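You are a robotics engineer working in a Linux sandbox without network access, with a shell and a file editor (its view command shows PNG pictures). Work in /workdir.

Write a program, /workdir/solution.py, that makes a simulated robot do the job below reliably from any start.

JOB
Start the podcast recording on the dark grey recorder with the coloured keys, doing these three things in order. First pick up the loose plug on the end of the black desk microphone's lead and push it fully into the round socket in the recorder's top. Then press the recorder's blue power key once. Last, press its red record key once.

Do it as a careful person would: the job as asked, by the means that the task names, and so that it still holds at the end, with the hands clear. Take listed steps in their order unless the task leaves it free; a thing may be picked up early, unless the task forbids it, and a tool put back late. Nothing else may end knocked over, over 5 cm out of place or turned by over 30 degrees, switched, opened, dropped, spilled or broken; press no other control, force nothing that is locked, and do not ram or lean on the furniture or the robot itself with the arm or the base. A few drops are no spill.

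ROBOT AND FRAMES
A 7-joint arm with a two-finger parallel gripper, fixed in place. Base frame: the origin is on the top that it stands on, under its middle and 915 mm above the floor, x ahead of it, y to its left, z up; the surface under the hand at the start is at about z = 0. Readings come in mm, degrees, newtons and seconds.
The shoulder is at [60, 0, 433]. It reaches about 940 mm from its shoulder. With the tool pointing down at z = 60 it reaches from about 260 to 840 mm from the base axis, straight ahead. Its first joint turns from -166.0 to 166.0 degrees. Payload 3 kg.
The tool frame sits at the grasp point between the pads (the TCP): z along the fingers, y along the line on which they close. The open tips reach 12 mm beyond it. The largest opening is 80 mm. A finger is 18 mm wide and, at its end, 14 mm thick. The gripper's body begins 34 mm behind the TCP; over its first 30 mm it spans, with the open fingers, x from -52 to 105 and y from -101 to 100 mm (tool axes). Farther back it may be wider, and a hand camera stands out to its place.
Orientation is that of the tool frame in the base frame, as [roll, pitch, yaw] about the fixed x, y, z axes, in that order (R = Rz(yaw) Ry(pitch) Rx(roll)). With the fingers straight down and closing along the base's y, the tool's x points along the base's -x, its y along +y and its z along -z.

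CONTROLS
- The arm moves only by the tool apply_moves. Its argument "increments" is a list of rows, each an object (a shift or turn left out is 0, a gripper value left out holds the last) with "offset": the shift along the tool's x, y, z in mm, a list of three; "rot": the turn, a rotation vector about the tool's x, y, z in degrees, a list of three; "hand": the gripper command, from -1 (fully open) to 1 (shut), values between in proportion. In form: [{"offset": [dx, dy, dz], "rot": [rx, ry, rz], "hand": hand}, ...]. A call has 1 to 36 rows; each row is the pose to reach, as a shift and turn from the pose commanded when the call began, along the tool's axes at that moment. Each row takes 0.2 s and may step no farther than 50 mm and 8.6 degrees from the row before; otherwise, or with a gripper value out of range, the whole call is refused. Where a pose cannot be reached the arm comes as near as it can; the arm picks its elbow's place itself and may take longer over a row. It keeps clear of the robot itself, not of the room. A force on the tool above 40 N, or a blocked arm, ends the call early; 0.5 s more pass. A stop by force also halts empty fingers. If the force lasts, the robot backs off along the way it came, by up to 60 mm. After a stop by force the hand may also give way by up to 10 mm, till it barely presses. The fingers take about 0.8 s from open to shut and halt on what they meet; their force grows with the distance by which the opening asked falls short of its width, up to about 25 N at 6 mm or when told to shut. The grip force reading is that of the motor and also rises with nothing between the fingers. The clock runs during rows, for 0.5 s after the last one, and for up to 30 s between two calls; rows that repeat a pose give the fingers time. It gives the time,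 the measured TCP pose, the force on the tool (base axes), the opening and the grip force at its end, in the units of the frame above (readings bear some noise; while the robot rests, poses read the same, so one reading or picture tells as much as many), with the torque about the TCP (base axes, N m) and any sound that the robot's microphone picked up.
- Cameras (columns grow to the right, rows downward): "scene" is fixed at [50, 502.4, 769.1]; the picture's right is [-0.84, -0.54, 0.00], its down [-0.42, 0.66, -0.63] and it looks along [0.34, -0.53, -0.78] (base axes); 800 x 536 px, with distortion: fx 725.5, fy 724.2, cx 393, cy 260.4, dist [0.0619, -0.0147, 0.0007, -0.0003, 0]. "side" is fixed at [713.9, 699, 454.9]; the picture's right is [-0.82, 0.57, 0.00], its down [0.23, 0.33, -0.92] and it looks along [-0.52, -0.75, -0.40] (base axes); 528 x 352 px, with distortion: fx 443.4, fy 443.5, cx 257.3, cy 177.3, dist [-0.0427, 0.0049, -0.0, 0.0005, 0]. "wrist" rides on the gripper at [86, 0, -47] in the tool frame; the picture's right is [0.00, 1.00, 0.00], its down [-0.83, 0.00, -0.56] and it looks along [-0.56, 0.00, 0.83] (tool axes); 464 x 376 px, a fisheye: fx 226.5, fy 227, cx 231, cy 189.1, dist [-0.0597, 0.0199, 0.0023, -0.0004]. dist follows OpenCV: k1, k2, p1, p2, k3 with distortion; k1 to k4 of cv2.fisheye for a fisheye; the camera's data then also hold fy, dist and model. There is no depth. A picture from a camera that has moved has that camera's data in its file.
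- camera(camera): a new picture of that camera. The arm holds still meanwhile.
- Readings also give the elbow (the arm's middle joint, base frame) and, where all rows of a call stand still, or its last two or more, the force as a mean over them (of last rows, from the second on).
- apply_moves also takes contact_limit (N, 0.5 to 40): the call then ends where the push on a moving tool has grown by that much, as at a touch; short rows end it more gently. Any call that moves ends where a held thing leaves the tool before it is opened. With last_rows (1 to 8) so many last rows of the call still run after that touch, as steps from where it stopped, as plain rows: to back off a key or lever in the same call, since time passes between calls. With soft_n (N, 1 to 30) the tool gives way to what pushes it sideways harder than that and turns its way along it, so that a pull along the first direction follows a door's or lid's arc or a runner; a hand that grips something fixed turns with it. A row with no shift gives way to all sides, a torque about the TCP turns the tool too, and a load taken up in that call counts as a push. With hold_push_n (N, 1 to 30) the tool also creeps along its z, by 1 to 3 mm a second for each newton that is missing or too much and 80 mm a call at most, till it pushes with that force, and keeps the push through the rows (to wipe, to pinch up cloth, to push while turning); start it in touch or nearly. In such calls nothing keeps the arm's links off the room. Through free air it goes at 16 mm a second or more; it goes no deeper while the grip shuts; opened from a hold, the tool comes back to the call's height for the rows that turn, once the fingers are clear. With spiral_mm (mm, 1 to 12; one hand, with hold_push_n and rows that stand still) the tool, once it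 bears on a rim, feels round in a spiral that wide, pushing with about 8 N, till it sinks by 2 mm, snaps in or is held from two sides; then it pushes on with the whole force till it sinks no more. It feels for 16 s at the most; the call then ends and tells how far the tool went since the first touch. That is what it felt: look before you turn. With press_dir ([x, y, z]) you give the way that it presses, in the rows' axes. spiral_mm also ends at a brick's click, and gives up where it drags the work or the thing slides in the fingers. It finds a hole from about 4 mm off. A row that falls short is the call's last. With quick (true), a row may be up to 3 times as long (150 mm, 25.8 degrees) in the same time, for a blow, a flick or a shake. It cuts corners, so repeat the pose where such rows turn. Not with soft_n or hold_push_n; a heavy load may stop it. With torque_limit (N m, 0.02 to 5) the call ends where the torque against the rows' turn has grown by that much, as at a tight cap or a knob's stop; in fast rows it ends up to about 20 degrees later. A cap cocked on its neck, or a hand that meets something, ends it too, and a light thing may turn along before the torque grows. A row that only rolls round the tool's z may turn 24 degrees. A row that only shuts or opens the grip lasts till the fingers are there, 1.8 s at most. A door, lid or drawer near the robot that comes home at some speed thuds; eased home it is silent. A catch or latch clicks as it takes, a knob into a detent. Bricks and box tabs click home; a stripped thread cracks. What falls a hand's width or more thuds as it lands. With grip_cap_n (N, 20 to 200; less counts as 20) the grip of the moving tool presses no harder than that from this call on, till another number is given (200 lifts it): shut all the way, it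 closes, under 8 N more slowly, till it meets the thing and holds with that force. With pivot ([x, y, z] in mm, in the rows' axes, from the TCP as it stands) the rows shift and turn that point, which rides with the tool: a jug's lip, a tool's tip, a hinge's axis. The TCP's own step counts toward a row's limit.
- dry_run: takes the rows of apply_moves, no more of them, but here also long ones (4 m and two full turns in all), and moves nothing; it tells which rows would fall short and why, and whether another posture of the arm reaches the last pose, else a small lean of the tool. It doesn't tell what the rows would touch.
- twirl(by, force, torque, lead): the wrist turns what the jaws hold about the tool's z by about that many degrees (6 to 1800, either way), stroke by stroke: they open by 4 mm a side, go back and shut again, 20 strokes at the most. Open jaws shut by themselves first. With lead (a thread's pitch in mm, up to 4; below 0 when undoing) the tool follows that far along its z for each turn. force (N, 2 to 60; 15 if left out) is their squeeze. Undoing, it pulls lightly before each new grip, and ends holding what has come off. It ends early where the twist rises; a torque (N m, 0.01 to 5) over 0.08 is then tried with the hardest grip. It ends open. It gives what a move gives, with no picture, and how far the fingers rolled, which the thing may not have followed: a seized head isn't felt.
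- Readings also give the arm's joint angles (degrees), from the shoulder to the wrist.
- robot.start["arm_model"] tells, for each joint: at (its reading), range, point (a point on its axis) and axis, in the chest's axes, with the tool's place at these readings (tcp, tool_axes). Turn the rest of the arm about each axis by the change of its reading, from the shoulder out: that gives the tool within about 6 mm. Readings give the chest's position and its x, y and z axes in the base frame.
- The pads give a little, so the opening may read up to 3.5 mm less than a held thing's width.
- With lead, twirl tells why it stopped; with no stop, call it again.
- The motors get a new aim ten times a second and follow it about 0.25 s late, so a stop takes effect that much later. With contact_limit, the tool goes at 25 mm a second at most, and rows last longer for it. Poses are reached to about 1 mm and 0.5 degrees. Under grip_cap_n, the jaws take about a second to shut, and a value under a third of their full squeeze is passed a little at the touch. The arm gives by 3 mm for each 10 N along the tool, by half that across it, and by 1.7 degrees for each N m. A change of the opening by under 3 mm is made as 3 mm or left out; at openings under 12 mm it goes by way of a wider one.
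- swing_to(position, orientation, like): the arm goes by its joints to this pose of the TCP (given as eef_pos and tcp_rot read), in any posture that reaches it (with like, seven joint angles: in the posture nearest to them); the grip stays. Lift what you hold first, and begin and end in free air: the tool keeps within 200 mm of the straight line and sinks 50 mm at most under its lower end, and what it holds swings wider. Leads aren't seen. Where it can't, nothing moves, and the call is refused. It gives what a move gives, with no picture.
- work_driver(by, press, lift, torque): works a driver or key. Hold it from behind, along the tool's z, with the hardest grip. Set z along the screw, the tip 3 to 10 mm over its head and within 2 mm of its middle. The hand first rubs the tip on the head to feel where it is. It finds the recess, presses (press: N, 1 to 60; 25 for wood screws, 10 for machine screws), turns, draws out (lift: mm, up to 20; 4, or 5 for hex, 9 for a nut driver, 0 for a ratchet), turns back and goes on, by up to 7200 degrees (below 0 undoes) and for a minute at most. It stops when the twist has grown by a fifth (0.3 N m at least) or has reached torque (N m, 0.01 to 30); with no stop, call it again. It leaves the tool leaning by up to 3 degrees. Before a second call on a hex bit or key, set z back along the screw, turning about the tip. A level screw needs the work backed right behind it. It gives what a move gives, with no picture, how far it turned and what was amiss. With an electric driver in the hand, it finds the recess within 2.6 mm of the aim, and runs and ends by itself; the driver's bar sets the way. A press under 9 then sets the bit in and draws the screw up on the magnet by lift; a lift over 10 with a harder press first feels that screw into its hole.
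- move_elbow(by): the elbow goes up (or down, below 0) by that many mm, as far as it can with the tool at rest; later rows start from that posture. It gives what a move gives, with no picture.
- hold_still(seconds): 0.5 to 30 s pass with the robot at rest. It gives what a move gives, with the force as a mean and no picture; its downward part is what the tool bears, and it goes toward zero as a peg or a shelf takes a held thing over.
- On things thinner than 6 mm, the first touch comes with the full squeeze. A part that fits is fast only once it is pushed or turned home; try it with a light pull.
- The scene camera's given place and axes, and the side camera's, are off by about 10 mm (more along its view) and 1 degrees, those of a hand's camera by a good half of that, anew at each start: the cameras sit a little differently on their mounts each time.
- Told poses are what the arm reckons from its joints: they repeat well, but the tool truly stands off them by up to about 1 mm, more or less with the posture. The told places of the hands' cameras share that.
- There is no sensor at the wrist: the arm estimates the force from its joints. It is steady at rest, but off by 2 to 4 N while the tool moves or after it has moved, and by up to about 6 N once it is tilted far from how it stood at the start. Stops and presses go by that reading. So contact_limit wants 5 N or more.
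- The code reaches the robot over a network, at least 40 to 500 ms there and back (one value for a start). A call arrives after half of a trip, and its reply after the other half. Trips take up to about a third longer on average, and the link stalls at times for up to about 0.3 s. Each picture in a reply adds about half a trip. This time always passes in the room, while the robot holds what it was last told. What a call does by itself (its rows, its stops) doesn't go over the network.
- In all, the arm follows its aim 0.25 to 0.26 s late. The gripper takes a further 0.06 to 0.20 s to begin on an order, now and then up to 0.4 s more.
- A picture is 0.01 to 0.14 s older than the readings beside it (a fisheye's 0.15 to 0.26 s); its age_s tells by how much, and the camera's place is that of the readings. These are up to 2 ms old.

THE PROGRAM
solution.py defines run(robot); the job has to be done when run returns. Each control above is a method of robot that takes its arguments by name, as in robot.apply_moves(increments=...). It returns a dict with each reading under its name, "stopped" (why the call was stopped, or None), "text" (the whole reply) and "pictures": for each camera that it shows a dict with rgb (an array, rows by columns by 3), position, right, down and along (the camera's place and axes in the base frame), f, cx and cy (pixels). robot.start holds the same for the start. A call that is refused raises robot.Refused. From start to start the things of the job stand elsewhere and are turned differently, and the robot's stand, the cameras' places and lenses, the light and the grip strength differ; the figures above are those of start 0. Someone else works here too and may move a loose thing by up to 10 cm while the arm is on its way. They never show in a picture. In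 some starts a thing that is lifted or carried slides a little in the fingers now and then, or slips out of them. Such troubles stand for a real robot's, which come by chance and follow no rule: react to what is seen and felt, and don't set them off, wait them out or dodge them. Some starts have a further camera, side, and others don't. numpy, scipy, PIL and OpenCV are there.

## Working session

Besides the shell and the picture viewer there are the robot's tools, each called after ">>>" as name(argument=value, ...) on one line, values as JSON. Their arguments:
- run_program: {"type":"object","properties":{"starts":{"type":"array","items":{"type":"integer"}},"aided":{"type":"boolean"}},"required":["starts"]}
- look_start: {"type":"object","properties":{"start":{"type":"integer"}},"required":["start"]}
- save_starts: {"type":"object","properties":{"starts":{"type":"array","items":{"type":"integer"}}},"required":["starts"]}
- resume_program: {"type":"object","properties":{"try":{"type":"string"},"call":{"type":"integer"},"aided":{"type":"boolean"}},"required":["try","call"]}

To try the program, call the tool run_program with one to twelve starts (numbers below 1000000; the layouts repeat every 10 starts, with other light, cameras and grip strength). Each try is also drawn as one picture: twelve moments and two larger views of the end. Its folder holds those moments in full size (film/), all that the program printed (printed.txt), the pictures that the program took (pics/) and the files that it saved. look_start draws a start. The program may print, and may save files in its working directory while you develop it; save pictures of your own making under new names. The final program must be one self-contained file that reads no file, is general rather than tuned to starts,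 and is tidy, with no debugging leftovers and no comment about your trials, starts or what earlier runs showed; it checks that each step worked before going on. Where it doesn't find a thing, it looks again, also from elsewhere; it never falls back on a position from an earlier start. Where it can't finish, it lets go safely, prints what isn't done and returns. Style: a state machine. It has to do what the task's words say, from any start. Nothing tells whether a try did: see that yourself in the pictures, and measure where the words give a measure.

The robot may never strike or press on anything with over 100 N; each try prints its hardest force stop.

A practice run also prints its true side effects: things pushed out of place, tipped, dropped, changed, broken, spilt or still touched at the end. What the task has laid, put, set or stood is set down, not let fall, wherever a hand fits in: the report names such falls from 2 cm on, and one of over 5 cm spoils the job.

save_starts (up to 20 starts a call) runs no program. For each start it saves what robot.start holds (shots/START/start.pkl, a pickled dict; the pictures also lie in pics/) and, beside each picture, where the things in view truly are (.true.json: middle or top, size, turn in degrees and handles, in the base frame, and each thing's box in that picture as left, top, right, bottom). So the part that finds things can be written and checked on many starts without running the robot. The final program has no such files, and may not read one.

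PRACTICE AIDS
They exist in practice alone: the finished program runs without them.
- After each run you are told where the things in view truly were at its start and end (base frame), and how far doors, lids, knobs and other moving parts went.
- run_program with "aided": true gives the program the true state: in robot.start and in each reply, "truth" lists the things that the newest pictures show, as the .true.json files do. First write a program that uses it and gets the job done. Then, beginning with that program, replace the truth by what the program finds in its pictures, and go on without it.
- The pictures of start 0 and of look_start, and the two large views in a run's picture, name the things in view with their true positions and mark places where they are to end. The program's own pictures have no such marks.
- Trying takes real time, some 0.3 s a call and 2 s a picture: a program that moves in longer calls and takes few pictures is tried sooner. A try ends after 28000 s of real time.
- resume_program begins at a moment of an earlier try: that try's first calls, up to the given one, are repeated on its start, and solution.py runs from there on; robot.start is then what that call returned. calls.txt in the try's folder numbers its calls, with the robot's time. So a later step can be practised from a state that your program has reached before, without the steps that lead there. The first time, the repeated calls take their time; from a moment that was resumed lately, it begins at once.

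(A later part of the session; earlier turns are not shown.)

View /workdir/runs/038_start214/film.png

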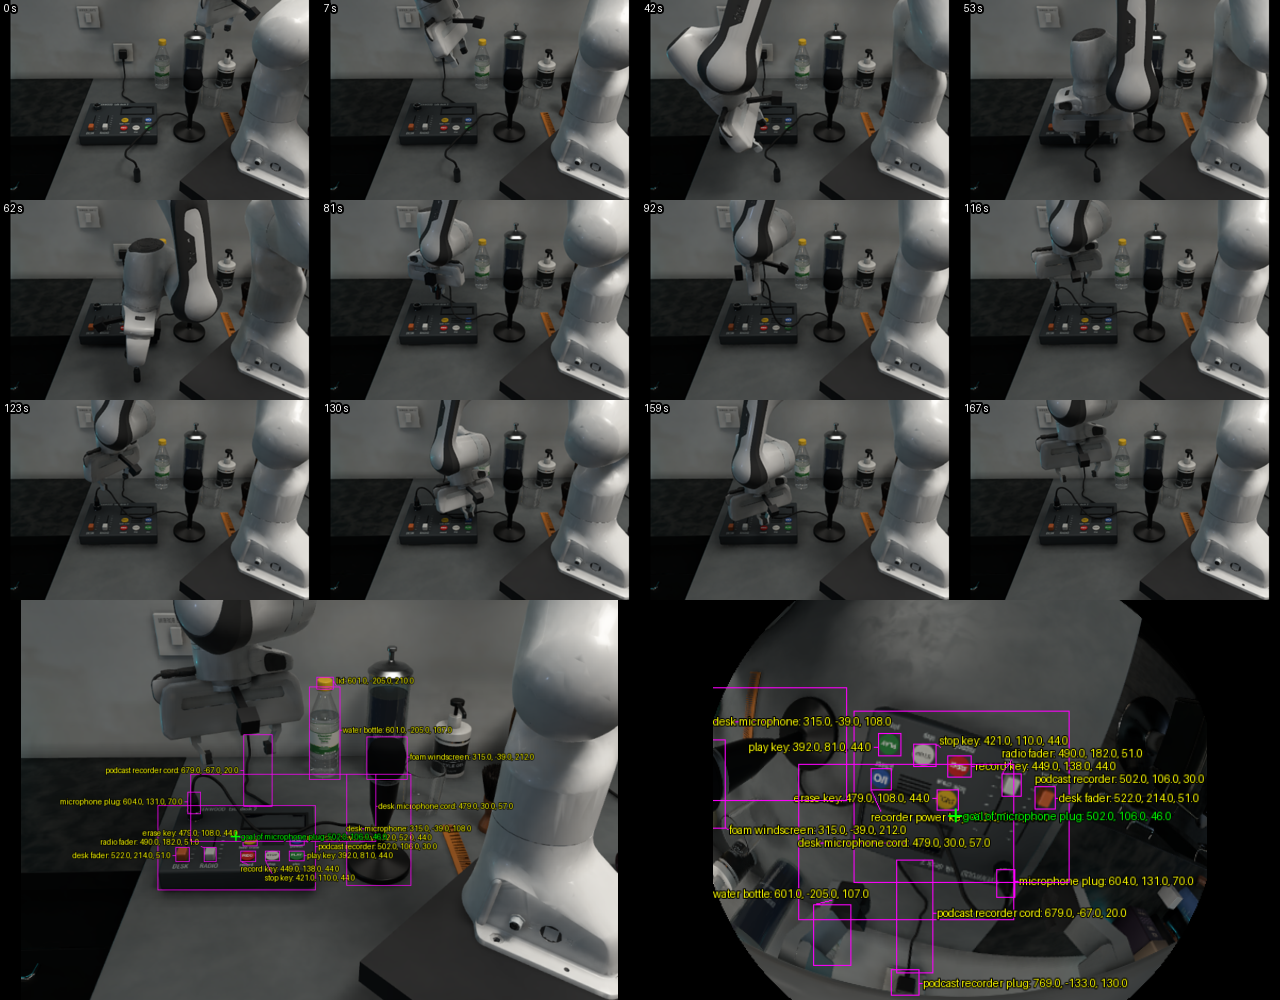

